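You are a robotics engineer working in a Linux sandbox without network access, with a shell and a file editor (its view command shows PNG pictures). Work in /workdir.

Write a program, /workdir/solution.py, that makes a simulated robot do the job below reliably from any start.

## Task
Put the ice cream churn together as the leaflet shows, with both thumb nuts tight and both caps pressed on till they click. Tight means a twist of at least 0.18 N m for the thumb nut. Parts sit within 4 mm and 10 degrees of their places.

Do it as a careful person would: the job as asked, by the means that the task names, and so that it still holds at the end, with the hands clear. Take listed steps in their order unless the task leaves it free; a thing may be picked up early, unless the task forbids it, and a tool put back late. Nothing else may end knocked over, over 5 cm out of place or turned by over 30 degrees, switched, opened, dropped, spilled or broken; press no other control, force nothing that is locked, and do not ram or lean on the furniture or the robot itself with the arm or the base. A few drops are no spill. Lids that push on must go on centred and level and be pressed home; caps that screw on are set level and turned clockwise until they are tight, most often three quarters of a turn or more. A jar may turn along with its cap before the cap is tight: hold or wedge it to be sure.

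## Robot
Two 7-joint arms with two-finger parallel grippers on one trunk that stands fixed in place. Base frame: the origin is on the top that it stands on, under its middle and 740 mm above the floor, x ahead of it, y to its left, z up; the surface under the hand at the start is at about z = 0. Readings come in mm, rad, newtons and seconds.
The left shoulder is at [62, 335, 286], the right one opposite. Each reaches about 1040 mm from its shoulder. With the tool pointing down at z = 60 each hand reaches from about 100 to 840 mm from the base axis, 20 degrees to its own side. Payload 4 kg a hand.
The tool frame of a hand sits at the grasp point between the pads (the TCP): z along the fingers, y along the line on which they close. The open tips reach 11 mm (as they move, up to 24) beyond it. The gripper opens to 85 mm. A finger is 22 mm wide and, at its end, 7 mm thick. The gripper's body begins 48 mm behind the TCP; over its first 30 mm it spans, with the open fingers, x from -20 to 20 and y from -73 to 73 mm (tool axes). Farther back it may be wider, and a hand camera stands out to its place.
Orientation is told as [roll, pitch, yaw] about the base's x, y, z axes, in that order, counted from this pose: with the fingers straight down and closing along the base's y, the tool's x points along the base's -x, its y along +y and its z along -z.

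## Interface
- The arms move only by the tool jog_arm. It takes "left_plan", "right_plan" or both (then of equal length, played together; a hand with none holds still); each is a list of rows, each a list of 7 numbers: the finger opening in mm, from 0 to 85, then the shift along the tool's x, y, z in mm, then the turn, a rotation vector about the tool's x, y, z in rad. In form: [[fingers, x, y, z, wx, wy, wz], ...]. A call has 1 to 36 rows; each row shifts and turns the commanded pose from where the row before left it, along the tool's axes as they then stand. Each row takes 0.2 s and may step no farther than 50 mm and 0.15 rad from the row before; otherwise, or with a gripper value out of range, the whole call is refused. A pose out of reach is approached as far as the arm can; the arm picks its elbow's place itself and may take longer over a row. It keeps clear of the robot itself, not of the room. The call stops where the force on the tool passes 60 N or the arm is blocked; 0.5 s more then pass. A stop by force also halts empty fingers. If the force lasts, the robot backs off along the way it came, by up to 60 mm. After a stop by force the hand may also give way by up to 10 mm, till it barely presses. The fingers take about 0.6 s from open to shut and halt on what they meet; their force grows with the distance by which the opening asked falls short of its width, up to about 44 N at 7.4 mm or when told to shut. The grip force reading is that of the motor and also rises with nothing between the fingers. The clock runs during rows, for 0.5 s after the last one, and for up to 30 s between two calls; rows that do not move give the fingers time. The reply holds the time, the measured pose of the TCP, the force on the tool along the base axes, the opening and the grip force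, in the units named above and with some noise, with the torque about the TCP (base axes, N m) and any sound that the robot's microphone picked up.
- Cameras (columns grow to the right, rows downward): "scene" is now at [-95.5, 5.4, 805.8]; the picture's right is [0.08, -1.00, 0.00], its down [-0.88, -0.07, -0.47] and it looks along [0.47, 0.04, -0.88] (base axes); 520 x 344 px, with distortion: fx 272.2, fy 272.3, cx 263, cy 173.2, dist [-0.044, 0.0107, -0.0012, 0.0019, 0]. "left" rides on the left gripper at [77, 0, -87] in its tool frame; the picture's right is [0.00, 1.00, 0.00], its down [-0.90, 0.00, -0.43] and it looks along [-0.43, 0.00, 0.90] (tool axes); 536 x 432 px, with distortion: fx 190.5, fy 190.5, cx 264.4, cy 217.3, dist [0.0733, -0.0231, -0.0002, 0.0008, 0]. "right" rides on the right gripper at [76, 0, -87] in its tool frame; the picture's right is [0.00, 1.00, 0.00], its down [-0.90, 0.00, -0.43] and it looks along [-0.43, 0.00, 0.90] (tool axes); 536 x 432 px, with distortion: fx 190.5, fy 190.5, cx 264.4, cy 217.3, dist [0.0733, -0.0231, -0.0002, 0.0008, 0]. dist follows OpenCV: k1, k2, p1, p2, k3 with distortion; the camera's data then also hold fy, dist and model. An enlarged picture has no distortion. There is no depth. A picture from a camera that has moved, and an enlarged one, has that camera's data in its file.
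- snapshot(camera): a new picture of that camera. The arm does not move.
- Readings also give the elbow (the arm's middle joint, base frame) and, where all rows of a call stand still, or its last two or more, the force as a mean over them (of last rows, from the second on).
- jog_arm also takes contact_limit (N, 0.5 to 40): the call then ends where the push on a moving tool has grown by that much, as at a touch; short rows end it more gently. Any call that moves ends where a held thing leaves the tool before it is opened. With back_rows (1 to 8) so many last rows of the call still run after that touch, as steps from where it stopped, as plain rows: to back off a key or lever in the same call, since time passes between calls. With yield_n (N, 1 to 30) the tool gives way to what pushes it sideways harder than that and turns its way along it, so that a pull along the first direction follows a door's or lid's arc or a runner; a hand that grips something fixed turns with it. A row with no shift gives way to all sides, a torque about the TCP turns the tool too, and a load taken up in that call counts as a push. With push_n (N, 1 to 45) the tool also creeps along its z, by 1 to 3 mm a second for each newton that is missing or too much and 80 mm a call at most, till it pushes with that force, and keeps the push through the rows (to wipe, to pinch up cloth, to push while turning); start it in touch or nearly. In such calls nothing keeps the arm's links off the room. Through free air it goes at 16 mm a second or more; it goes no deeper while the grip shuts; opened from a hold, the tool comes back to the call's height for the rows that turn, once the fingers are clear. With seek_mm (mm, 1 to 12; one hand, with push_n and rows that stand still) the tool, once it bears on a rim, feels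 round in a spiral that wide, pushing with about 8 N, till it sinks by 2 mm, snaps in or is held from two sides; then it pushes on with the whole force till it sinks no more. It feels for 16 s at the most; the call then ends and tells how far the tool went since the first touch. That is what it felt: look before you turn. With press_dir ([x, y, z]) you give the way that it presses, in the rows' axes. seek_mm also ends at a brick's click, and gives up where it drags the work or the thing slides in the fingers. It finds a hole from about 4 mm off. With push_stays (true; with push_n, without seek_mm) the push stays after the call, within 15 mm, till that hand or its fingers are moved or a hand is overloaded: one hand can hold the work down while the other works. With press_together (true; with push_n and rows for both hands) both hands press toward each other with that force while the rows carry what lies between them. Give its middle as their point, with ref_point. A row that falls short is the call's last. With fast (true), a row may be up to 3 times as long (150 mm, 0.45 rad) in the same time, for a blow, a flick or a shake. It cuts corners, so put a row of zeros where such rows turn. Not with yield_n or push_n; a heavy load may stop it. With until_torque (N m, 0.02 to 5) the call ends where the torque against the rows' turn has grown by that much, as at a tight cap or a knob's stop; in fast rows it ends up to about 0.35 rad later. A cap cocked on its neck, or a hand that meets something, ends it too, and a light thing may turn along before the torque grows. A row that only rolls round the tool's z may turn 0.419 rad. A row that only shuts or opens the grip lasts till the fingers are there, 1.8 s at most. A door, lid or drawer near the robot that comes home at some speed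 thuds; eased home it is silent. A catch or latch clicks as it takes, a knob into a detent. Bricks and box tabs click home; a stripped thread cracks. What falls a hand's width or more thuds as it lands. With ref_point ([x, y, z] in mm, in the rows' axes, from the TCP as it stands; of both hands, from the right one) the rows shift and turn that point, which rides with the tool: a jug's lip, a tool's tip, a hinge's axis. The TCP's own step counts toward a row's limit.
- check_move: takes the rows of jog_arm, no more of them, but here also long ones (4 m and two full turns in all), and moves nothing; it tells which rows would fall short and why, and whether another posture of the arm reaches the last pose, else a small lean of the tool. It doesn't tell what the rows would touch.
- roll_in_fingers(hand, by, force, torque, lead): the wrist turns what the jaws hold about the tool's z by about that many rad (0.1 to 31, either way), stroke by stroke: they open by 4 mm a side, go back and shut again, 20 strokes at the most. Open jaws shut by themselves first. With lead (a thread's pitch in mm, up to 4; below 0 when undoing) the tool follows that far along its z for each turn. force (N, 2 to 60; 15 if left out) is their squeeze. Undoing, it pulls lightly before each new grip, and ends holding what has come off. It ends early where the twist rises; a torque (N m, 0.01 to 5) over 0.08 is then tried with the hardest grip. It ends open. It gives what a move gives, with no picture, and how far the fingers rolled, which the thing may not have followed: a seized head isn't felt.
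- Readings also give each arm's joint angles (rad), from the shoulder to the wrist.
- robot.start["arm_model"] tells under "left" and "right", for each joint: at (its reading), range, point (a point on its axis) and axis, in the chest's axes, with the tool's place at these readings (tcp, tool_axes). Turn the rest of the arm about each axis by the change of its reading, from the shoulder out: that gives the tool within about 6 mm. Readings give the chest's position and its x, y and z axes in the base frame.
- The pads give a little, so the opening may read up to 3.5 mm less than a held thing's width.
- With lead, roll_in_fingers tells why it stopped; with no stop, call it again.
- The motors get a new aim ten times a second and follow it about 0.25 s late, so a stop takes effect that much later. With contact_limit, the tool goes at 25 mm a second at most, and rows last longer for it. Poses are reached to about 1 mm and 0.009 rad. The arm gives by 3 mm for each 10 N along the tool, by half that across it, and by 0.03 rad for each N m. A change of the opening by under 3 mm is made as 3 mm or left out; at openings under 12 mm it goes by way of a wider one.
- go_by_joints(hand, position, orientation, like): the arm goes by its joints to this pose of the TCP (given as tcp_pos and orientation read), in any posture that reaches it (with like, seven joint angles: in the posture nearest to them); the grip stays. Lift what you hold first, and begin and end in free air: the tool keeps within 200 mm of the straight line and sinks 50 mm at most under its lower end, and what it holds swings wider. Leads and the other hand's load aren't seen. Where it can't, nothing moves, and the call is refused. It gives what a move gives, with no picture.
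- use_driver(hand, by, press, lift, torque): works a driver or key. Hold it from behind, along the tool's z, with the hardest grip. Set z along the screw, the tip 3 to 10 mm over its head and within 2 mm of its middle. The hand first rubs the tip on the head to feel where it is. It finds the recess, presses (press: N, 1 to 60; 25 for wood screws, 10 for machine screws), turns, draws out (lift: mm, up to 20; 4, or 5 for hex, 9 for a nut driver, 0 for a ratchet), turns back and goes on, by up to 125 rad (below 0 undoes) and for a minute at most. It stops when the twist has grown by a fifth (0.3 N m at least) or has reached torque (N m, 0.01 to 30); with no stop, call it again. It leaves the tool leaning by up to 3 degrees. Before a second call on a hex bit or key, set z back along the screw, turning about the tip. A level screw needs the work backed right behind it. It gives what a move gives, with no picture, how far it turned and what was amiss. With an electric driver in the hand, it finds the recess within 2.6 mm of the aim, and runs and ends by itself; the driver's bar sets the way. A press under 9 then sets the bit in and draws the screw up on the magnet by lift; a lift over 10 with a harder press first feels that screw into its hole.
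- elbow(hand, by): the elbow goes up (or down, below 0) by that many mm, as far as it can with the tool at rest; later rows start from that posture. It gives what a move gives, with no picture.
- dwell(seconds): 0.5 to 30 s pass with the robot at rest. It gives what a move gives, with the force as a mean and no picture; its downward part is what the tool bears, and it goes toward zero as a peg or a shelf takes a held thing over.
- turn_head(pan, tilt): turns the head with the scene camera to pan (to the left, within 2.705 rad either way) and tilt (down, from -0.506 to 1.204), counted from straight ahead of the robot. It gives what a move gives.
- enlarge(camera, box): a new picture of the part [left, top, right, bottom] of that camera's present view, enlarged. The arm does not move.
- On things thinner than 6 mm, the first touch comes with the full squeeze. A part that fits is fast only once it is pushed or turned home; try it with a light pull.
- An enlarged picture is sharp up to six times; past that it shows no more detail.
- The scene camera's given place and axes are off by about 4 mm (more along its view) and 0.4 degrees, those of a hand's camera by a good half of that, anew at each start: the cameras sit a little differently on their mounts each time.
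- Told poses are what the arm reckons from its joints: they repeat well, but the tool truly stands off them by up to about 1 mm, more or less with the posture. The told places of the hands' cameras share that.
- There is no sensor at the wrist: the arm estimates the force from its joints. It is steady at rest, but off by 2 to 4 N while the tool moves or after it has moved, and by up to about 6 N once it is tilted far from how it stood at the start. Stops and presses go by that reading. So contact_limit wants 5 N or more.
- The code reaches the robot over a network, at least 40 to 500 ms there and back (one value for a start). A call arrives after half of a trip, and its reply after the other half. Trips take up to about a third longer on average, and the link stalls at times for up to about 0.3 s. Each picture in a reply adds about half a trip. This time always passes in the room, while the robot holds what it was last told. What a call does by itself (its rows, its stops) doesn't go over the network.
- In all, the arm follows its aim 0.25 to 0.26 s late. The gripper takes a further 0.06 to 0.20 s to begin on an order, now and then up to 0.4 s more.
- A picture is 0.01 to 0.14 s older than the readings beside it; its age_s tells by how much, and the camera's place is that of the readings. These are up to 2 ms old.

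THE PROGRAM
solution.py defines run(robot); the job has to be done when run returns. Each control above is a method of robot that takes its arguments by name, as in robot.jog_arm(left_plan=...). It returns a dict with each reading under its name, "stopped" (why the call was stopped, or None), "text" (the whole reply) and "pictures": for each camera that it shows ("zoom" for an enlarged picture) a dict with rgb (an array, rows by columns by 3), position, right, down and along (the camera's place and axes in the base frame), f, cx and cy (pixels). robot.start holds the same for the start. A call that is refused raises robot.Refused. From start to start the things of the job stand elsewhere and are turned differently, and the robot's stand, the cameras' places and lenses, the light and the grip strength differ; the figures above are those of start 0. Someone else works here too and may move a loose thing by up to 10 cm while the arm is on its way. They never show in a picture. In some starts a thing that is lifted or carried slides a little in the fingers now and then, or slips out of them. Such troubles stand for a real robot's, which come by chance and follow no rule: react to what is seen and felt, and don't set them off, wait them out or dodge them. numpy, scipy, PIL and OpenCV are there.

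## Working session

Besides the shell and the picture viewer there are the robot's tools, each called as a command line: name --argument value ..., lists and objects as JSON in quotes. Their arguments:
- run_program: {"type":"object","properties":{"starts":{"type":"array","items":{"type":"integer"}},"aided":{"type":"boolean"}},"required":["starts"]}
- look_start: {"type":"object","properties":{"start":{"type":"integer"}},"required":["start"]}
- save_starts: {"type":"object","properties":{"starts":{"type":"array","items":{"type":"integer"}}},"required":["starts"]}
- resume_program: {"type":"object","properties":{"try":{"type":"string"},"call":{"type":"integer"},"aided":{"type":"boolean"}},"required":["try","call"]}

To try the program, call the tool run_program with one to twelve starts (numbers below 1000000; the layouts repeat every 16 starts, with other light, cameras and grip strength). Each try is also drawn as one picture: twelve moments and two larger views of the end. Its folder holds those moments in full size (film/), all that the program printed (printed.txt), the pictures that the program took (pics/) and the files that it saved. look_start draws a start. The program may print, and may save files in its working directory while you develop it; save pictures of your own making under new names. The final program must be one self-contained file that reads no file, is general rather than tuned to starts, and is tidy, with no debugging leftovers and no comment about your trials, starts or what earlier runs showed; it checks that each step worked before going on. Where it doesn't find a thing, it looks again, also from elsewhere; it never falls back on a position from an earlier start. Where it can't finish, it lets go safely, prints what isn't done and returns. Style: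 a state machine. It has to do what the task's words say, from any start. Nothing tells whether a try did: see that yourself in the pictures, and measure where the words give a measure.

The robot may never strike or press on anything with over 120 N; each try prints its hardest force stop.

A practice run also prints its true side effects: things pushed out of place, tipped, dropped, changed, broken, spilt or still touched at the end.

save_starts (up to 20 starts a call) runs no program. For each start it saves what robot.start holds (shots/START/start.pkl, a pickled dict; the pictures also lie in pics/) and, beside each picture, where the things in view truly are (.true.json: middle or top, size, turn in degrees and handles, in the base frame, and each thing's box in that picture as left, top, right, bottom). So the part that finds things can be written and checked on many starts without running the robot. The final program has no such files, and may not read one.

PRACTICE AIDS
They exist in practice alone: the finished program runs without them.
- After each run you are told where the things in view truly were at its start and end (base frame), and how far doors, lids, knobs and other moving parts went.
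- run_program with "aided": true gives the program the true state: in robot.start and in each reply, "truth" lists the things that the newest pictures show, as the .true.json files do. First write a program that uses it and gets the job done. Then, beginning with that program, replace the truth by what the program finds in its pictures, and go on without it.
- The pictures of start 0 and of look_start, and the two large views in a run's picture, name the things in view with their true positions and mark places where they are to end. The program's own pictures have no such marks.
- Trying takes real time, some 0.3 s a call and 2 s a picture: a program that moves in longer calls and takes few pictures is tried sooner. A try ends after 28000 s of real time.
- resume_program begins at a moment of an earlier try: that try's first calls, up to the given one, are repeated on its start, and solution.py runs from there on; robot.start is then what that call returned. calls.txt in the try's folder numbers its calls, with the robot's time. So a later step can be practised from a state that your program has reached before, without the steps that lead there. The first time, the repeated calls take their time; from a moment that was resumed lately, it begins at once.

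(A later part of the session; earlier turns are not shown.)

```bash
cd /workdir && cat src/f_hand.py src/g_plan.py
```

```text
# ---------------------------------------------------------------------------------- hands

ROW_SHIFT, ROW_TURN, ROWS_PER_CALL = 46.0, 0.14, 36
UPPER_ARM, FOREARM, WRIST_BACK = 421.0, 314.0, 310.0
NEAREST, FARTHEST, WRIST_BEND, WRIST_TWIST = 252.0, 724.0, 1.97, 2.75
ELBOW_ASIDE = [-1.4, 0.59, -1.32, 1.12, 0.58, 1.82, -0.47]


class Trouble(Exception):
    """A step did not go as it should."""


class Hand:
    """One arm with its gripper and camera, and the part that it holds, if any."""

    def __init__(self, robot, name, hands, bench):
        self.robot, self.name, self.hands, self.bench = robot, name, hands, bench
        self.side, self.caps_home = 1 if name == "left" else -1, 0
        self.read(robot.start)
        self.shoulder = np.add(robot.start["chest position"], robot.start["arm_model"][name]["point"][1])
        bench.fixtures.append((*self.shoulder[:2], 56, TALL))
        self.aim, self.opening = self.tool.copy(), 85.0
        self.lens = View(robot.start["pictures"][name])
        self.mount, self.calibrated = inverse(self.tool) @ self.lens.camera, False
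        self.load = self.hold = self.in_hand = self.first_look = None
        self.rest, self.parked = self.from_polar((0.75 * self.side, 440, 410, 0, 0)), False
        self.mishaps = []

    # Readings and orders

    def read(self, reply):
        self.tool = np.eye(4)
        self.tool[:3, :3] = Rotation.from_euler("xyz", reply[self.name + "_orientation"]).as_matrix()
        self.tool = shifted(self.tool @ TOOL_DOWN, reply[self.name + "_tcp_pos"])
        self.gap = reply[self.name + "_finger_gap"]
        self.force = np.array(reply[self.name + "_wrist_force"])
        self.joints = np.array(reply[self.name + "_joint angles"])
        self.elbow = np.array(reply[self.name + "_elbow"])
        sounds = " ".join(re.findall(r"heard: (.*)", reply["text"]))
        self.caps_home += sounds.count("snap") + sounds.count("click") - sounds.count("pop")

    def call(self, control, **arguments):
        reply = getattr(self.robot, control)(**arguments)
        for hand in self.hands.values():
            hand.read(reply)
        return reply

    def grips(self):
        """Whether the fingers are as far apart as the part that they should hold is wide."""
        width = self.hold.width
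        return max(width - 4, width / 2) < self.gap < width + 3

    def plan(self, poses):
        rows, last = [], self.aim
        for target in poses:
            step = inverse(last) @ target
            rows.append([float(value) for value in (self.opening, *step[:3, 3], *turn_of(step))])
            last = target
        return {self.name + "_plan": rows}

    def follow(self, poses, **options):
        """Move through poses that lie at most one row apart. Returns why it stopped early, if it did."""
        for first in range(0, len(poses), ROWS_PER_CALL):
            rows = poses[first:first + ROWS_PER_CALL]
            reply = self.call("jog_arm", **self.plan(rows), **options)
            stop = reply["stopped"] or ("out of reach" if "out of reach" in reply["text"] else None)
            self.aim = self.tool.copy() if stop else rows[-1]
            if self.load and ("left the tool" in reply["text"] or not self.grips()):
                raise Trouble(f"the {self.load.kind.name} slipped out of the {self.name} hand")
            if stop:
                return stop
        return None

    def move(self, poses):
        """Move through free air and come to rest."""
        stop = self.follow(poses + poses[-1:] * 2)
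        if stop:
            raise Trouble(f"the {self.name} hand was stopped: {stop}")
        lag = inverse(self.tool) @ self.aim
        if np.linalg.norm(lag[:3, 3]) > 1.8 or np.linalg.norm(turn_of(lag)) > 0.015:
            self.aim = self.tool.copy()

    def straight(self, target, step=ROW_SHIFT, start=None):
        start = self.aim if start is None else start
        shift, turn = target[:3, 3] - start[:3, 3], turn_of(inverse(start) @ target)
        count = max(1, int(np.ceil(max(np.linalg.norm(shift) / step, np.linalg.norm(turn) / ROW_TURN))))
        return [shifted(start @ pose(turn=turn * k / count), shift * k / count) for k in range(1, count + 1)]

    def go(self, target, step=20.0):
        self.move(self.straight(target, step))

    def go_exactly(self, target, point, tolerance=0.3):
        """Come down onto a pose until a point, given in the tool's frame, is right at its place."""
        aim = target
        for attempt in range(4):
            above = raised(aim, 4)
            self.move(self.straight(above, 12) + [above] + self.straight(aim, 2, above))
            miss = apply(target, point) - apply(self.tool, point)
            if np.linalg.norm(miss[:2]) < tolerance * (1 + 0.3 * attempt) and abs(miss[2]) < 1:
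                break
            aim = shifted(self.aim, 0.8 * miss)

    def feel(self, shift, step, limit):
        """Go straight on by a shift, or until the tool touches something. Returns why it stopped."""
        return self.follow(self.straight(shifted(self.aim, shift), step), contact_limit=limit)

    def set_fingers(self, opening):
        self.opening = float(opening)
        self.follow([self.aim] * 3)

    def bring(self, place):
        """Bring the held part exactly to a pose."""
        self.go_exactly(place @ inverse(self.in_hand), self.in_hand[:3, 3])

    def load_place(self):
        return self.tool @ self.in_hand

    def lowest(self):
        """The height of the held part's underside, or of the finger tips if they reach lower."""
        return min(self.load_place()[2, 3], apply(self.tool, UP * fingertip(self.gap))[2])

    def unload(self):
        part, self.load = self.load, None
        part.held = False
        return part

    def let_go(self):
        """Open the fingers a little and draw them back, clear of the part."""
        self.unload()
        self.set_fingers(self.hold.width + 10)
        self.go(backed_off(self.aim, self.hold.depth + 38), 10)

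    def roll(self, by, force, torque):
        """Turn what lies between the fingers clockwise. Returns how far, and whether it turned hard."""
        reply = self.call("roll_in_fingers", hand=self.name, by=by, force=force, torque=torque, lead=THREAD_PITCH)
        self.aim, self.opening = self.tool.copy(), float(self.gap)
        return reply["fingers rolled"], "twist" in reply["text"] or "too hard" in reply["text"]

    # Reach

    def polar(self, tool):
        """Bearing and distance from the shoulder, height, the camera's side against that bearing, lean."""
        offset = tool[:2, 3] - self.shoulder[:2]
        bearing = np.arctan2(offset[1], offset[0])
        facing, lean = facing_and_lean(tool)
        return np.array([bearing, np.linalg.norm(offset), tool[2, 3], wrap(facing - bearing), lean])

    def from_polar(self, values):
        bearing, distance, z, twist, lean = values
        point = self.shoulder * (1, 1, 0) + distance * heading(bearing) + UP * z
        return tool_pose(point, bearing + twist, lean)

    def wrist_offset(self, tool):
        return apply(tool, (0, 0, -WRIST_BACK)) - self.shoulder

    def highest_elbow(self, tool):
        """Where the elbow is, counted from the shoulder, when it stands as high as it can."""
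        wrist = self.wrist_offset(tool)
        span = np.linalg.norm(wrist)
        along = (span ** 2 + UPPER_ARM ** 2 - FOREARM ** 2) / (2 * span)
        upward = UP - wrist * wrist[2] / span ** 2
        upward /= max(np.linalg.norm(upward), 1e-6)
        return wrist * along / span + upward * np.sqrt(max(UPPER_ARM ** 2 - along ** 2, 0))

    def spare_reach(self, tool):
        """Roughly how many mm the pose lies within the arm's range."""
        wrist = self.wrist_offset(tool)
        span = np.linalg.norm(wrist)
        bend = np.arccos(np.clip((wrist - self.highest_elbow(tool)) @ tool[:3, 2] / FOREARM, -1, 1))
        return min(span - NEAREST, FARTHEST - span, 300 * (WRIST_BEND - bend), np.hypot(*wrist[:2]) - 110)

    def effort(self, poses, hull, discs):
        """How awkward it is to take these poses among the discs; infinite where it cannot be done."""
        reach = min(self.spare_reach(tool) for tool in poses)
        twist = abs(self.polar(poses[0])[3])
        if reach < 0 or twist > WRIST_TWIST:
            return np.inf
        room = min(clearance(apply(tool, hull), discs) for tool in poses)
        if room < 2:
            return np.inf
        mishaps = sum(apart(tool, poses[0]) < 30 and angle_between(tool, poses[0]) < 0.5 for tool in self.mishaps)
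        return (40 / (reach + 10) + 20 / room + 0.15 * twist ** 2 + 3 * mishaps
                + max(0.0, 80 - self.passes_mast(poses[0])) / 8)

    def passes_mast(self, tool):
        """How far the arm passes by the middle of the robot's mast, seen from above."""
        wrist, mast = self.wrist_offset(tool)[:2], MAST - self.shoulder[:2]
        return np.linalg.norm(mast - wrist * np.clip(mast @ wrist / (wrist @ wrist), 0, 1))

    # Travel

    def hull(self):
        if self.load is None:
            return gripper_hull(self.opening)
        return np.concatenate([gripper_hull(self.gap), apply(self.in_hand, self.load.kind.corners)])

    def within_reach(self, station):
        """The station, moved toward or away from the shoulder as far as the arm's range asks."""
        station = station.copy()
        for _ in range(30):
            tool = self.from_polar(station)
            if self.spare_reach(tool) >= 0:
                break
            station[1] += 6 if np.linalg.norm(self.wrist_offset(tool)) < 480 else -6
        return station

    @staticmethod
    def track(first, last, bulge=0.0):
        """Stations from one to another, at most a row apart, that start and end gently."""
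        change = last - first
        length = np.linalg.norm([change[0] * max(first[1], last[1]), change[1], change[2]]) + 2 * abs(bulge)
        turn = abs(change[0] + change[3]) + abs(change[4])
        rows = max(length / (0.8 * ROW_SHIFT), turn / (0.9 * ROW_TURN))
        speeds = np.r_[0, 0.3, 0.7, np.ones(int(max(np.ceil(rows) - 2, 0))), 0.7, 0.3] if rows > 0.02 else np.ones(1)
        shares = (np.cumsum(speeds) / speeds.sum())[:, None]
        return first + shares * change + np.sin(np.pi * shares) * (0, bulge, 0, 0, 0)

    def poses(self, track):
        return [self.from_polar(self.within_reach(station)) for station in track]

    def lifted(self, track, ends, hull, discs, beside, above):
        """A level track raised over the discs, or None. A held part stays low as long as it can."""
        track = track.copy()
        for _ in range(4):
            lack = np.array([above - headroom(apply(tool, hull), discs, beside) for tool in self.poses(track)])
            if lack.max() > 500:
                break
            if lack.max() < 1 and (track[[0, -1], 2] >= ends).all():
                return track
            heights = track[:, 2] + np.maximum(lack, 0)
            heights[[0, -1]] = np.maximum(heights[[0, -1]], ends)
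            heights = maximum_filter1d(heights, 3 if self.load else 2 * len(track) + 1)
            track[:, 2] = np.minimum(np.maximum.accumulate(heights), np.maximum.accumulate(heights[::-1])[::-1])
        return None

    def routes(self, goal, discs, start=None):
        """Ways up, round the shoulder and down to the goal that keep clear of the discs, best first."""
        hull, first, last = self.hull(), self.polar(self.aim if start is None else start), self.polar(goal)
        if start is None and abs(first[3]) > 2:
            first[3] = abs(first[3]) * np.sign(-self.side * self.joints[6])
        ends = first[2], last[2]
        level = [np.r_[station[:2], min(ends), station[3:]] for station in (first, last)]
        tracks = [self.track(*level, bulge) for bulge in (0, -60, 60, -120, 120, -180, 180)]
        if self.load:
            tracks.sort(key=lambda track: 0.1 * len(track) + self.bench.drop_risk(
                np.array([apply(tool, self.in_hand[:3, 3]) for tool in self.poses(track)])))
        for beside, above in ((50, 35), (20, 20)) if self.load else ((100, 30), (50, 25), (20, 15)):
            for track in tracks:
                track = self.lifted(track, ends, hull, discs, beside, above)
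                if track is not None:
                    poses = self.poses([*self.track(first, track[0])[1:], *track[1:], *self.track(track[-1], last)[1:]])
                    if all(self.spare_reach(tool) >= 0 and clearance(apply(tool, hull), discs) > 1
                           for tool in poses[2:]):
                        yield self.in_rows(poses + [goal], start)

    def in_rows(self, poses, start=None):
        rows = [self.aim if start is None else start]
        for target in poses:
            rows += self.straight(target, start=rows[-1])
        return rows[1:]

    def can_follow(self, poses):
        """Ask the robot whether the arm gets through the poses."""
        picks = np.unique(np.linspace(0, len(poses) - 1, ROWS_PER_CALL).astype(int))
        try:
            reply = self.robot.check_move(**self.plan([poses[k] for k in picks]))
        except self.robot.Refused:
            return False
        return "every row is in reach" in reply["text"]

    def checked_route(self, goal, onward=()):
        """The best way to the goal that the arm can follow and go on from, or None."""
        return next((poses for poses in islice(self.routes(goal, self.bench.discs()), 4)
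                     if self.can_follow(poses + list(onward))), None)

    def posture(self, tool):
        """The joint angles that give the pose with the elbow up."""
        bearing, _, _, twist, _ = self.polar(tool)
        elbow = self.highest_elbow(tool)
        upper, fore = (np.arctan2(link @ heading(bearing), link[2])
                       for link in (elbow, self.wrist_offset(tool) - elbow))
        return [-self.side * bearing, upper, 0, fore - upper, 0, np.pi - fore, -self.side * twist]

    def set_posture(self, joints):
        orientation = Rotation.from_matrix((self.rest @ TOOL_DOWN)[:3, :3]).as_euler("xyz")
        self.call("go_by_joints", hand=self.name, position=self.rest[:3, 3].tolist(),
                  orientation=orientation.tolist(), like=[float(angle) for angle in joints])
        self.aim = self.tool.copy()

    def withdraw(self):
        """Go to the rest pose or, where no way leads there, at least high up."""
        if not self.parked:
            station = self.polar(self.aim)
            upward = self.track(station, np.r_[station[:2], self.rest[2, 3], station[3:]])
            self.follow(self.checked_route(self.rest) or self.in_rows(self.poses(upward)))
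            if self.tool[2, 3] < LEAFLET_TOP + 75:
                raise Trouble(f"the {self.name} hand does not get up")

    def park(self):
        """Rest with the elbow turned aside, out of the other arm's way."""
        if not self.parked:
            self.withdraw()
            self.set_posture(ELBOW_ASIDE)
            self.parked = True

    def get_ready(self):
        """Bring the elbow back up if it is parked or has wandered off."""
        if self.parked or abs(self.joints[2]) > 1.0:
            self.withdraw()
            self.set_posture(self.posture(self.rest))
            self.parked = False

    def raise_elbow(self):
        lack = self.shoulder[2] + self.highest_elbow(self.tool)[2] - self.elbow[2]
        if lack > 15 and self.passes_mast(self.tool) > 110:
            self.call("elbow", hand=self.name, by=float(lack))
            self.move([self.aim])

    def travel(self, goal):
        poses = self.checked_route(goal)
        if poses is None:
            raise Trouble(f"the {self.name} hand has no free way")
        self.move(poses)
        self.raise_elbow()

    def rise(self):
        """Go straight up, as far as the arm can, until hand and load are above what lies under them."""
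        self.aim, discs = self.tool.copy(), self.bench.discs()
        lack = 20 - headroom(apply(self.tool, self.hull()), discs[discs[:, 3] < TALL], 1)
        self.follow(self.straight(raised(self.aim, max(lack, 15)), 10))

    # Looking

    def bodies(self):
        """Convex sets of points that cover the arm and its hand."""
        joints = [self.shoulder - (0, 0, 160), self.shoulder, self.elbow, apply(self.tool, (0, 0, -WRIST_BACK)),
                  apply(self.tool, (0, 0, -130))]
        bodies = [np.r_[start + 55 * BALL, end + 55 * BALL] for start, end in zip(joints, joints[1:])]
        return bodies + [apply(self.tool, corners) for corners in gripper_blocks(self.gap)]

    def view(self, picture):
        return View(picture, self.tool.copy(), self.gap, self.mount)

    def snapshot(self):
        return self.view(self.robot.snapshot(camera=self.name)["pictures"][self.name])

    def close_up(self, points, margin):
        """An enlarged picture of the points with a margin in mm round them."""
        box = self.view(self.lens.picture).frame_round(points, margin)
        return self.view(self.robot.enlarge(camera=self.name, box=box)["pictures"]["zoom"])


# ---------------------------------------------------------------------------------- planning

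class Step:
    """One part to be fitted.

    It goes onto the point `mouth` of its support and sinks `depth` from there until it rests.
    Its seat is the same after a turn by `period`. `marks` are the points of the support that
    are looked at to find the mouth.
    """

    def __init__(self, kind, support, mouth, depth, period, marks=None):
        self.kind, self.support, self.mouth, self.depth = kind, support, np.array(mouth, float), depth
        self.period, self.marks = period, np.array(marks or [mouth], float)

    def seat(self, bench):
        """Where the part is to come to rest."""
        support = bench.the(self.support)
        yaw = yaw_of((bench.the(TUB) if self.support is CAN else support).place)
        return upright(*(apply(support.place, self.mouth) - UP * self.depth), yaw)


STUDS = [(STUD_OFFSET, 0, STUD_TOP), (-STUD_OFFSET, 0, STUD_TOP)]
BLADES = [(BLADE_OFFSET, 0, BLADE_TOP), (-BLADE_OFFSET, 0, BLADE_TOP)]
TANG, PIN = (0, 0, SHAFT_TOP), (PIN_OFFSET, 0, PIN_TOP)
STEPS = [
    Step(CAN, TUB, (0, 0, 33), 33 - TUB_FLOOR, np.pi, STUDS),
    Step(DASHER, CAN, (0, 0, SOCKET_TOP), 23, np.pi),
    Step(SCRAPER, DASHER, BLADES[0], BLADE_TOP - BAR_TOP, np.pi),
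    Step(SCRAPER, DASHER, BLADES[1], BLADE_TOP - BAR_TOP, np.pi),
    Step(LID, DASHER, TANG, 71, ROUND),
    Step(BRIDGE, TUB, (0, 0, STUD_TOP), STUD_TOP - EAR_TOP, np.pi, STUDS),
    Step(COLLAR, DASHER, TANG, 34, ROUND),
    Step(NUT, TUB, STUDS[0], 14 - THREAD_LENGTH, ROUND),
    Step(NUT, TUB, STUDS[1], 14 - THREAD_LENGTH, ROUND),
    Step(CRANK, DASHER, TANG, 26, np.pi),
    Step(SHAFT_CAP, DASHER, TANG, 10, ROUND),
    Step(GRIP, CRANK, PIN, PIN_TOP - CRANK_TOP, ROUND),
    Step(GRIP_CAP, CRANK, PIN, 9, ROUND),
]
AWKWARD = 16.0


class Plan:
    """One way to move a part: the hand, the hold, the part's pose when it is taken, and its goal.

    With a `rest`, the goal is a pose on the table. Without, it is a turn of the part's seat.
    """

    def __init__(self, effort=np.inf, hand=None, part=None, hold=None, start=None, goal=None, rest=None):
        self.effort, self.hand, self.part, self.hold = effort, hand, part, hold
        self.start, self.goal, self.rest = start, goal, rest


def easiest(plans):
    return min(plans, key=lambda plan: plan.effort, default=Plan())


def hover(place, hold):
    """The tool's pose from which a part is measured before it is taken."""
    grasp = place @ hold.tool
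    return backed_off(grasp, max(hold.depth + 38, 105 - grasp[2, 3]))


class Planner:
    """Finds the easiest way to bring one part nearer to the seat of a step."""

    def __init__(self, part, step, bench, hands, busy):
        self.part, self.kind, self.step, self.bench, self.hands, self.busy = part, part.kind, step, bench, hands, busy

    def plan(self):
        rest, foot = self.part.rest, self.part.rest.foot_of(self.part.place)
        plan = self.to_seat(rest, foot) if self.goes_direct(rest) else self.to_table(self.next_rest(rest))
        if plan.effort > AWKWARD and not (self.kind is DASHER and rest is DASHER.standing):
            plan = easiest([plan, self.to_table(rest)])
        return plan

    def goes_direct(self, rest):
        return rest is self.kind.standing or self.kind is DASHER

    def next_rest(self, rest):
        return rest.tips_into or self.kind.standing

    def grasp(self, hand, hold, rest, foot):
        """(effort, place) of the easiest turn of the part on this foot for a hold."""
        hull, discs = gripper_hull(hold.opening), self.bench.discs_round(self.part, foot)
        return min(((hand.effort([place @ hold.tool, hover(place, hold)], hull, discs), place)
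                    for place in rest.turns(foot)), key=lambda way: way[0])

    @lru_cache(maxsize=64)
    def fitting(self, hand, hold):
        """(effort, turn) of the easiest turn of the seat for a hold."""
        seat = self.step.seat(self.bench)
        hull, discs = gripper_hull(hold.opening), self.bench.discs_round(self.part, seat)
        lift = max(self.step.depth, TUB_RIM - seat[2, 3]) + 40
        return min(((hand.effort([seat @ turn @ hold.tool, raised(seat @ turn @ hold.tool, lift)], hull, discs), turn)
                    for turn in turns_of(np.eye(4), self.step.period)), key=lambda way: way[0])

    def ways(self, rest, foot, target, goal):
        """The easiest plan from a foot; goal(hand, hold) gives the effort and the goal that follow."""
        best = Plan()
        for (effort, hold), hand in product(self.kind.holds(rest, target), self.hands):
            effort += 0.5 * (hand is not self.busy)
            if effort < best.effort:
                taking, start = self.grasp(hand, hold, rest, foot)
                if effort + taking < best.effort:
                    leaving, end = goal(hand, hold)
                    best = easiest([best, Plan(effort + taking + leaving, hand, self.part, hold, start, end)])
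        return best

    def to_seat(self, rest, foot):
        return self.ways(rest, foot, self.kind.standing, self.fitting)

    def onward(self, rest, foot):
        """The effort of taking the part up again from a foot."""
        if self.goes_direct(rest):
            return self.to_seat(rest, foot).effort
        return self.ways(rest, foot, self.next_rest(rest), lambda hand, hold: (0, None)).effort

    def to_table(self, target):
        """The easiest way to put the part down in a rest, on a free spot from which it can go on."""
        feet = [spot @ upright(0, 0, 0, yaw) for spot in self.bench.free_spots(self.part, 12)
                for yaw in np.arange(0, target.period - 0.01, np.pi / 5)]
        spots = sorted(((self.onward(target, foot) + apart(foot, self.part.place) / 100, foot) for foot in feet),
                       key=lambda spot: spot[0])

        def goal(hand, hold):
            best = np.inf, None
            for onward, foot in spots:
                if onward < best[0]:
                    leaving, place = self.grasp(hand, hold, target, foot)
                    best = min(best, (onward + leaving, place), key=lambda way: way[0])
            return best

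        plan = self.ways(self.part.rest, self.part.rest.foot_of(self.part.place), target, goal)
        plan.rest = target
        return plan
```

```bash
cd /workdir && sed -n 1,290p src/h_job.py
```

```text
# ---------------------------------------------------------------------------------- the job

HEAD_TILT, HEAD_PANS = 1.1, (0.7, -0.7, 1.5, -1.5, 0.0)
MAST_JOINTS = [60 * BALL, (*MAST, 110) + 40 * BALL, (*MAST, 360) + 32 * BALL]
GOOD_FIT, MOST_SETBACKS, MOST_PLANS = 0.35, 25, 30
RETRY_SHIFTS = [(0, 0, 0)] * 4 + [size * heading(k * np.pi / 2 + size) for size in (1.5, 3) for k in range(4)]


class Job:
    """The state machine. Each state is a method that returns the next one."""

    def __init__(self, robot):
        self.robot, self.bench, self.hands = robot, Bench(), {}
        for name in ("left", "right"):
            self.hands[name] = Hand(robot, name, self.hands, self.bench)
        self.steps = list(STEPS)
        self.wanted = [TUB, RACK, CAN, LID, BRIDGE, CRANK, GRIP, NUT, NUT, COLLAR, SHAFT_CAP, GRIP_CAP]
        self.hand = self.plan = self.lost = None
        self.setbacks = self.plans = self.tries = self.presses = 0

    def run(self):
        state = self.clear_view
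        while state:
            try:
                state = state()
            except (Trouble, self.robot.Refused) as trouble:
                print(f"Setback: {trouble}.")
                self.setbacks += 1
                state = self.recover if self.setbacks <= MOST_SETBACKS else self.give_up
                state = state if self.steps else None

    @property
    def step(self):
        return self.steps[0]

    def seat(self):
        """The seat of this step, turned as planned."""
        return self.step.seat(self.bench) @ self.plan.goal

    def take_over(self, hand):
        """Let this hand work and the other one rest."""
        for other in self.hands.values():
            if other is not hand:
                other.park()
        self.hand = hand
        hand.get_ready()

    # Looking for things

    def robot_bodies(self):
        return [np.r_[low, high] for low, high in zip(MAST_JOINTS, MAST_JOINTS[1:])] + [
            body for hand in self.hands.values() for body in hand.bodies()]

    def head_view(self, pan):
        self.robot.turn_head(pan=pan, tilt=HEAD_TILT)
        return View(self.robot.snapshot(camera="scene")["pictures"]["scene"])

    def head_sight(self, pan):
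        def zoom(points, margin):
            return View(self.robot.enlarge(camera="scene", box=view.frame_round(points, margin))["pictures"]["zoom"])

        view = self.head_view(pan)
        neck = np.r_[MAST_JOINTS[-1], apply(view.camera, (0, 90, 120) + 14 * BALL)]
        return Sight(view, zoom, self.bench.table, self.robot_bodies() + [neck])

    def hand_sight(self, hand):
        return Sight(hand.snapshot(), hand.close_up, self.bench.table, self.robot_bodies())

    def look_from_above(self, focus, count):
        """Sights from high over points of the table, in the order of their distance from the focus."""
        table = self.bench.table
        points = sorted(table.grid(150, 50), key=lambda point: np.linalg.norm(point - focus))
        for point in ([focus] + points)[:count]:
            ways = []
            for hand in self.hands.values():
                wished = np.r_[hand.polar(upright(*point))[:2] - (0, 60), 330, 0, 0]
                station = hand.within_reach(wished)
                effort = hand.effort([hand.from_polar(station)], hand.hull(), self.bench.discs())
                ways.append((effort + abs(station[1] - wished[1]) / 20 + 4 * (hand is not self.hand), hand, station))
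            effort, hand, station = min(ways, key=lambda way: way[0])
            if effort < 25:
                self.take_over(hand)
                route = hand.checked_route(hand.from_polar(station))
                if route:
                    hand.move(route)
                    yield self.hand_sight(hand)

    def sights(self):
        """Ever new sights of the table, beginning where a lost part was last."""
        if self.lost:
            focus = self.lost.place[:3, 3] * (1, 1, 0)
            yield from self.look_from_above(focus, 1)
            self.hand.park()
        for pan in HEAD_PANS[::-1]:
            yield self.head_sight(pan)
        self.robot.turn_head(pan=0, tilt=HEAD_TILT)
        for hand in self.hands.values():
            yield self.hand_sight(hand)
        if not self.lost:
            tubs = [part.place[:3, 3] for part in self.bench.parts if part.kind is TUB]
            focus = tubs[0] if tubs else self.bench.table.frame[:3, 3]
        yield from self.look_from_above(focus, 99)

    def pick_out(self, sight, kind):
        """Note a wanted thing if the sight shows it."""
        lost = self.lost and self.lost.kind is kind
        hints = [place for part in self.bench.parts if part.kind is RACK and lost and kind in (DASHER, SCRAPER)
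                 for place in (part.place @ RACK_PLACES)[slice(1) if kind is DASHER else slice(1, 3)]]
        part = sight.recognise(kind, kind.rests if lost else [kind.standing], self.bench.parts, hints)
        self.log_found(kind, part)
        if part and not any(other.kind is kind and apart(other.place, part.place) < 20 for other in self.bench.parts):
            part.upset = bool(lost)
            self.wanted.remove(kind)
            self.bench.parts.append(part)
            if kind is RACK:
                self.bench.parts += [Part(kind, part.place @ place)
                                     for kind, place in zip((DASHER, SCRAPER, SCRAPER), RACK_PLACES)]
            if kind is TUB and lost:
                self.bench.shift_churn(self.lost.place)

    def lose(self, part):
        """Forget where a part is, so that it is looked for. Returns the state that does so."""
        self.bench.parts.remove(part)
        self.wanted.append(part.kind)
        self.lost = part
        return self.search

    # Measuring

    def locate(self, hand, part, extent, marks=None):
        """Measure a part that lies within `extent` mm of where it was. Returns whether it is there."""
        kind, screens = part.kind, self.bench.screens(part)
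        if hand.load:
            screens.append((hand.load.kind.shape, hand.load_place()))
        if marks is None:
            views = [hand.close_up(part.corners(), extent + 4)]
        else:
            views = [hand.close_up(apply(part.place, [mark, mark - 26 * UP]), extent + 16) for mark in marks]
        sway = 0.012 if part.fitted and kind in (DASHER, CRANK) else 1e-4
        place, share = fit_rest(kind.shape, part.rest, views, part.rest.foot_of(part.place), extent,
                                min(0.015 * extent, 0.3), screens, sway=sway)
        self.log("locate", part, place, share, views, screens)
        if share >= GOOD_FIT:
            part.place = place
        return share >= GOOD_FIT

    def measure_load(self, hand):
        """Measure how the part lies in the fingers. Returns how far from where it was thought to be.

        The first look, while the part still rests where it was measured, shows how far its
        edges mislead and how clearly they show. Later looks are corrected by as much.
        """
        kind, place, screens = hand.load.kind, hand.load_place(), self.bench.screens(hand.load)
        view, pivot = hand.close_up(apply(place, kind.corners), 12), hand.tool @ pose(hand.hold.middle)
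        spread = np.array([1, 0.3, 1, 0.004, 0.03, 0.02 if kind in (BRIDGE, CRANK) else 0.003])
        seeming = place @ hand.first_look[0] if hand.first_look else place
        found, share = settle_on_edges(kind.shape, [view], seeming, spread, screens, pivot)
        if hand.first_look:
            for swing in (0.2, 1.3):
                slid = slide_search(kind.shape, view, seeming, pivot, swing, screens)
                slid, slid_share = settle_on_edges(kind.shape, [view], slid, spread, screens, pivot)
                if slid_share > share + 0.08:
                    print("  SLID", kind.name, swing, share, slid_share, (slid - seeming)[:3, 3])
                    found, share = slid, slid_share
                if share > 0.6 * hand.first_look[1]:
                    break
        else:
            level = tool_pose(pivot[:3, 3], facing_and_lean(pivot)[0])
            resting, _ = settle_on_edges(kind.shape, [view], place, spread * (1, 1, 0.03, 1, 0.3, 1), screens, level)
            hand.first_look = inverse(resting) @ found, share
        found = found @ inverse(hand.first_look[0])
        self.log("held", hand.load, found, share, [view], screens, place)
        hand.in_hand = inverse(hand.tool) @ found
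        return np.linalg.norm(found[:3, 3] - place[:3, 3])

    def measure_on_seat(self, hand, part):
        """How far above its place the part sits on its support, or None if it is not there."""
        shape, seat, screens = part.kind.shape, part.place, self.bench.screens(part)
        top = UP * part.kind.height
        for attempt in range(3):
            if attempt:
                base = raised(hand.aim, 15)
                hand.travel(self.viewpoint(hand, base, part, [top], 60, attempt))
            view = hand.close_up(np.r_[part.corners(), part.corners() + UP * 20], 8)
            fits = [fit_rest(shape, part.kind.standing, [view], raised(seat, height), 2, 0.1, screens, 1.5, 0.015)
                    for height in np.arange(0, self.step.depth + 3, 4)]
            place, share = max(fits, key=lambda fit: fit[1] - 0.1 * (fit[0][2, 3] > seat[2, 3] + 3.5))
            self.log("seated", part, place, share, [view], screens)
            if share > 0.5:
                return place[2, 3] - seat[2, 3]
        return None

    def calibrate(self, hand):
        """Find how the hand's camera truly sits, by viewing the tub's ears from four sides."""
        tub, views, marks = self.bench.the(TUB), [], []
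        for twist in np.array([2.2, 0.75, -0.75, -2.2]) * (1 if hand.polar(hand.aim)[3] > 0 else -1):
            hand.travel(hand.from_polar(hand.within_reach(np.r_[hand.polar(tub.place)[:2], 290, twist, 0])))
            for x in (STUD_OFFSET, -STUD_OFFSET):
                view = hand.close_up(apply(tub.place, [(x, 0, EAR_TOP), (x, 0, STUD_TOP)]), 36)
                foot = level_search(TUB.shape, [view], tub.place, np.eye(4), 20, count=1, cells=12)[0]
                views.append(view)
                marks.append((view, (x, 0, EAR_TOP), view.project(apply(foot, (x, 0, EAR_TOP)))))

        def model(values, view):
            return (tub.place @ upright(values[0], values[1], 0, values[2]),
                    view.camera @ pose(values[3:6], values[6:]))

        def misses(values):
            pixels = [view.pixels(apply(inverse(model(values, view)[1]) @ model(values, view)[0], point)) - pixel
                      for view, point, pixel in marks]
            return np.r_[np.ravel(pixels) / 3, values / spread]

        spread = np.array([10, 10, 0.05, 3, 3, 3, 0.005, 0.005, 0.005])
        start = least_squares(misses, np.zeros(9), x_scale=spread, loss="soft_l1").x
        values, share = adjust(TUB.shape, views, model, spread, start=start)
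        print("calibrated", hand.name, start.round(3), values.round(3), share)
        if share > 0.5:
            tub.place = model(values, views[0])[0]
            hand.mount, hand.calibrated = hand.mount @ pose(values[3:6], values[6:]), True

    def viewpoint(self, hand, base, part, marks, radius, rank=0):
        """A pose of the tool near the base from which its camera sees the marks on a part well."""
        hull, discs, screens = hand.hull(), self.bench.discs(), self.bench.screens(part)
        facing, options = facing_and_lean(base)[0], []
        for height, forward, sideways in product((0, 35, 70), (-80, -60, -40, -20, 0, 30),
                                                 (-85, -55, -35, 0, 35, 55, 85)):
            shift = sideways * heading(facing + np.pi / 2) - forward * heading(facing) + height * UP
            tool = shifted(base, shift)
            held = [(hand.load.kind.shape, tool @ hand.in_hand)] if hand.load else []
            edges = Edges(part.kind.shape, part.place, View(hand.lens.picture, tool, hand.gap + 2, hand.mount),
                          screens + held, margin=3)
            blur = max(edges.blur_at(part.place, mark, radius) for mark in marks)
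            options.append((blur + np.linalg.norm(shift) / 1000, shift))
        free = (shifted(base, shift) for _, shift in sorted(options, key=lambda option: option[0])
                if np.linalg.norm(shift) >= 35 * rank
                and hand.effort([shifted(base, share * shift) for share in (1, 0.7, 0.35)], hull, discs) < 20)
        return next((tool for tool in islice(free, 12) if hand.checked_route(tool, [base])), base)

    # Handling

    def over(self, place):
        """The held part's pose above a place from which it can go straight down."""
        hull = apply(place @ inverse(self.hand.in_hand), self.hand.hull())
        return raised(place, max(self.step.depth + 10, 10 - headroom(hull, self.bench.discs(), 1)))

    def is_feasible(self, plan):
        """Ask the robot whether the arm gets to the part and on to its goal."""
        hand, start = plan.hand, hover(plan.start, plan.hold)
        goal = (plan.goal if plan.rest else self.seat()) @ plan.hold.tool
        over = raised(goal, 60 if plan.rest else max(TUB_RIM - goal[2, 3], 0) + 60)
        carrying = next(hand.routes(over, self.bench.discs(plan.part), start), None)
        if carrying and hand.checked_route(start, [plan.start @ plan.hold.tool] * 3 + carrying + [goal] * 3):
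            return True
        hand.mishaps += [plan.start @ plan.hold.tool, goal]
        return False

    def put_down(self, place, rest):
        """Put the held part on the table, as near to this pose as the way it lies in the fingers allows."""
        hand, part = self.hand, self.hand.load

        def tool(height):
            fitting = raised(place, height) @ inverse(hand.in_hand)
            leans_well = LEAST_LEAN - 0.05 < facing_and_lean(fitting)[1] < MOST_LEAN + 0.05
            return fitting if leans_well else raised(place, height) @ hand.hold.tool

        hand.travel(tool(40))
        self.measure_load(hand)
        hand.go(tool(16), 10)
        hand.feel(-UP * 30, 2, 6)
        part.place, part.rest, part.upset = at_height(hand.load_place(), place[2, 3]), rest, True
        part.place[:3, :3] = place[:3, :3]
        hand.let_go()

    # States

    def clear_view(self):
        """Take both hands up and aside."""
        for hand in self.hands.values():
            hand.follow(hand.straight(at_height(hand.aim, hand.rest[2, 3])))
            hand.set_posture(ELBOW_ASIDE)
            hand.parked = True
        return self.survey

    def survey(self):
        """Find the table's outline and the leaflet that stands on it."""
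        self.bench.table = Table([self.head_view(pan) for pan in HEAD_PANS])
        sights = [self.head_sight(0)] + [self.hand_sight(hand) for hand in self.hands.values()]
        self.bench.parts = [Part(LEAFLET, find_leaflet(sights, self.bench.table))]
        return self.search
```

```bash
cd /workdir && sed -n 290,560p src/h_job.py
```

```text
    def search(self):
        """Look from ever new places until all that is wanted has been seen."""
        for sight in self.sights():
            for kind in list(self.wanted):
                self.pick_out(sight, kind)
            if not self.wanted:
                break
        self.robot.turn_head(pan=0, tilt=HEAD_TILT)
        self.lost = None
        needed = [kind for kind in self.wanted if kind in (TUB, RACK, self.step.kind)]
        if needed:
            print("Not found: " + ", ".join(kind.name for kind in needed) + ".")
        return self.give_up if needed else self.prepare

    def prepare(self):
        """Measure both hands' cameras while the tub's ears are still bare."""
        for hand in self.hands.values():
            if not hand.calibrated:
                self.take_over(hand)
                self.calibrate(hand)
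                if not hand.calibrated:
                    self.lose(self.bench.the(TUB))
                    raise Trouble("the tub's ears were not seen clearly")
        return self.choose

    def choose(self):
        """Choose the part, the hand and the hold for the next move."""
        kind, self.plans = self.step.kind, self.plans + 1
        parts = [part for part in self.bench.parts if part.kind is kind and not part.fitted]
        if not parts:
            return self.search
        upset = [part for part in parts if part.upset]
        self.plan = easiest(Planner(part, self.step, self.bench, list(self.hands.values()), self.hand).plan()
                            for part in upset or parts)
        if self.plan.effort == np.inf or self.plans > MOST_PLANS:
            print(f"No hand can take the {kind.name}.")
            return self.give_up
        self.plan.part.place = self.plan.start
        self.log_plan()
        self.take_over(self.plan.hand)
        self.hand.opening = self.plan.hold.opening
        return self.approach if self.is_feasible(self.plan) else self.choose

    def approach(self):
        """Go over the part and see how it lies now."""
        hand, part, rest = self.hand, self.plan.part, self.plan.part.rest
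        hand.mishaps.append(part.place @ self.plan.hold.tool)
        hand.travel(hover(part.place, self.plan.hold))
        hand.mishaps.pop()
        if part.upset:
            seen, _ = tell_rest(part, hand.close_up(part.corners(), 25), part.kind.rests, self.bench.screens(part))
            self.log_found(part.kind, seen)
            part.place, part.rest = seen.place, seen.rest
        if not self.locate(hand, part, 3 if part.upset else 22):
            print(f"The {part.kind.name} is not where it was.")
            return self.lose(part)
        moved = apart(self.plan.start, part.place) > 3 or angle_between(self.plan.start, part.place) > 0.1
        return self.choose if moved or part.rest is not rest else self.take

    def take(self):
        """Go in, look once more, close the fingers and lift the part."""
        hand, part, hold = self.hand, self.plan.part, self.plan.hold
        hand.mishaps.append(part.place @ hold.tool)
        ready = backed_off(part.place @ hold.tool, hold.depth + 12)
        if hand.follow(hand.straight(ready, 5), contact_limit=8) or not self.locate(hand, part, 3):
            self.lose(part)
            raise Trouble(f"the {part.kind.name} is no longer where it was")
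        grasp = part.place @ hold.tool
        hand.go_exactly(backed_off(grasp, hold.depth + 8), hold.middle, 0.5)
        if hand.feel((grasp - hand.tool)[:3, 3], 4, 7) and np.linalg.norm((grasp - hand.tool)[:3, 3]) > 2.5:
            part.upset = True
            raise Trouble(f"the fingers met something at the {part.kind.name}")
        hand.hold = hold
        hand.set_fingers(0)
        print("gap", hand.gap, "force", hand.force, "tool", (hand.tool - grasp)[:3, 3])
        if not hand.grips():
            hand.set_fingers(hold.opening)
            self.lose(part)
            raise Trouble(f"the fingers did not close on the {part.kind.name}")
        hand.mishaps.pop()
        hand.load, hand.first_look, part.held = part, None, True
        hand.in_hand = between_pads(inverse(hand.tool) @ part.place, hold)
        self.measure_load(hand)
        hand.go(raised(hand.aim, 30 if part.place[2, 3] < 20 and part.kind is not DASHER else 55), 8)
        return self.set_down if self.plan.rest else self.carry

    def set_down(self):
        """Put the held part on the planned spot of the table."""
        self.put_down(self.plan.goal, self.plan.rest)
        return self.choose

    def carry(self):
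        """Bring the part near its seat and measure the seat."""
        hand, step = self.hand, self.step
        support = self.bench.the(step.support)
        base = raised(self.over(self.seat()), 10) @ inverse(hand.in_hand)
        hand.travel(self.viewpoint(hand, base, support, step.marks, 31, self.tries % 2))
        marks = None if step.kind in (DASHER, SCRAPER) else step.marks
        if not (self.locate(hand, support, 6, marks) or self.locate(hand, support, 25)):
            print(f"The {support.kind.name} is not seen where it was.")
            return self.retry
        self.measure_load(hand)
        return self.insert

    def insert(self):
        """Lower the part onto its seat."""
        hand, step, part = self.hand, self.step, self.plan.part
        seat = shifted(self.seat(), RETRY_SHIFTS[self.tries])
        over, entry = self.over(seat), raised(seat, step.depth + 10)
        if angle_between(hand.in_hand, inverse(hand.hold.tool)) > 0.4:
            return self.retake
        hand.go(raised(over, 10) @ inverse(hand.in_hand))
        hand.bring(over)
        if over[2, 3] > entry[2, 3] + 5:
            if hand.feel(UP * (entry[2, 3] - over[2, 3] + 4), 5, 8):
                return self.retry
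            hand.bring(entry)
        if self.measure_load(hand) > 0.5:
            hand.bring(entry)
        for limit in (6, 11):
            touched = hand.feel(UP * (seat[2, 3] - hand.load_place()[2, 3] - 8), 2, limit)
            hand.follow([hand.aim] * 2)
            if hand.lowest() > seat[2, 3] + 3:
                self.measure_load(hand)
            print("  down", bool(touched), "off seat", (hand.load_place() - seat)[:3, 3].round(1), "force", hand.force)
            if seat[2, 3] - 6.5 < hand.lowest() < seat[2, 3] + 3:
                part.place, part.rest, part.fitted = self.seat(), part.kind.standing, True
                hand.let_go()
                return self.inspect
        return self.retry

    def retry(self):
        """Lift a part that did not go in, to measure again or to take it anew."""
        print(f"The {self.step.kind.name} did not go in.")
        self.tries += 1
        self.hand.rise()
        if self.tries >= len(RETRY_SHIFTS):
            return self.give_up
        return self.retake if self.tries % 3 == 0 and self.step.kind is not DASHER else self.carry

    def retake(self):
        """Put the held part back on the table, to take it anew."""
        hand, part = self.hand, self.hand.load
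        planner = Planner(part, self.step, self.bench, [hand], hand)
        effort, place = min((planner.grasp(hand, hand.hold, part.kind.standing, spot)
                             for spot in self.bench.free_spots(part, 12)), key=lambda way: way[0])
        self.put_down(place, part.kind.standing)
        return self.choose

    def inspect(self):
        """See that the part sits on its seat."""
        hand, part = self.hand, self.plan.part
        hand.set_fingers(max(hand.opening, 30))
        height = self.measure_on_seat(hand, part)
        if height is None:
            print(f"The {part.kind.name} is not on its seat.")
            return self.lose(part)
        if height > 3.5:
            print(f"The {part.kind.name} sits too high.")
            part.place, part.fitted = raised(part.place, height), False
            return self.choose
        return {NUT: self.screw, SHAFT_CAP: self.press, GRIP_CAP: self.press}.get(part.kind, self.advance)

    def screw(self):
        """Run the nut down its thread and tighten it."""
        hand, nut, hold = self.hand, self.plan.part, self.plan.hold
        start, rolled, full = nut.place, 0.0, THREAD_LENGTH / THREAD_PITCH * 2 * np.pi

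        def roll(by, force, torque):
            nut.place = raised(start, -THREAD_LENGTH * min(rolled / full, 1))
            hand.go(shifted(hand.aim, (nut.place @ hold.tool - hand.aim)[:3, 3]))
            return hand.roll(by, force, torque)

        hand.opening = hold.opening
        hand.go_exactly(backed_off(nut.place @ hold.tool, hold.depth + 8), hold.middle, 0.5)
        hand.feel(-UP * (hold.depth + 8), 4, 7)
        while rolled < 1.3 * full:
            turned, hard = roll(15.0, 20, 0.25)
            rolled += max(turned, 1.0)
            print("  roll", turned, hard)
            if hard:
                break
        for _ in range(2):
            print("  tighten", roll(2.0, 60, 0.33))
        hand.go(raised(hand.aim, hold.depth + 38), 10)
        self.measure_on_seat(hand, nut)
        return self.advance

    def press(self):
        """Press the caps with shut fingers, harder each time, until each has been heard to click."""
        caps = [part for part in self.bench.parts if part.fitted and part.kind in (SHAFT_CAP, GRIP_CAP)]
        if self.hand.caps_home >= len(caps):
            return self.advance
        if self.presses >= 6:
            return self.give_up
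        earlier = len(caps) == 2 and (self.hand.caps_home == 0 or self.presses % 2)
        cap, self.presses = self.bench.the(SHAFT_CAP) if earlier else self.plan.part, self.presses + 1
        top, hull, discs = apply(cap.place, UP * cap.kind.height), gripper_hull(0), self.bench.discs()
        slant = pose(top, 0.07 * (cap.kind is GRIP_CAP) * self.bench.the(CRANK).place[:3, 1])
        ways = [(hand.effort([raised(tool, 10), raised(tool, 40)], hull, discs) + 3 * (hand is not self.hand)
                 + 0.2 * angle_between(tool, hand.aim), hand, tool) for hand in self.hands.values()
                for tool in (slant @ tool_pose(UP * fingertip(0), k * ROUND) for k in range(24))]
        _, hand, tool = min(ways, key=lambda way: way[0])
        self.take_over(hand)
        hand.opening, before = 0.0, hand.caps_home
        hand.travel(raised(tool, 40))
        for force in (14, 24, 34, 45, 45):
            if hand.caps_home <= before:
                hand.go_exactly(raised(tool, 6), (0, 0, 20), 0.5)
                hand.feel(-UP * 14, 2, 6)
                hand.follow([hand.aim] * 10, push_n=force, push_stays=True)
                print("  press", cap.kind.name, force, hand.force, (hand.tool - tool)[:3, 3], hand.caps_home)
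                hand.aim = hand.tool.copy()
                hand.go(raised(tool, 10), 2)
        hand.go(raised(tool, 40))
        return self.press

    def advance(self):
        """Go on to the next step."""
        self.steps.pop(0)
        self.plans = self.tries = self.presses = 0
        for hand in self.hands.values():
            hand.mishaps.clear()
        return self.choose if self.steps else self.finish

    def recover(self):
        """Get clear after a setback and work out how to go on."""
        hand = self.hand
        if hand is None:
            return self.search if self.bench.parts else self.clear_view
        if hand.load and not hand.grips():
            part = hand.load
            part.place, part.rest = hand.load_place(), part.kind.standing
            over_seat = not self.plan.rest and apart(part.place, self.seat()) < 15
            hand.unload()
            hand.set_fingers(hand.hold.opening)
            if over_seat:
                part.place, part.fitted = self.seat(), True
            else:
                self.lose(part)
        hand.rise()
        if hand.load:
            hand.get_ready()
            return self.set_down if self.plan.rest else self.retry
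        if self.lost:
            return self.search
        return self.inspect if self.plan and self.plan.part.fitted and self.plans else self.prepare

    def give_up(self):
        """Say what is not done, put down what is held and draw the hands clear."""
        print("Not done: " + ", ".join(step.kind.name for step in self.steps) + ".")
        try:
            if self.hand and self.hand.load:
                self.retake()
        finally:
            self.steps = []
        for hand in self.hands.values():
            hand.park()

    def finish(self):
        for hand in self.hands.values():
            hand.park()
        print("The churn is put together.")
```

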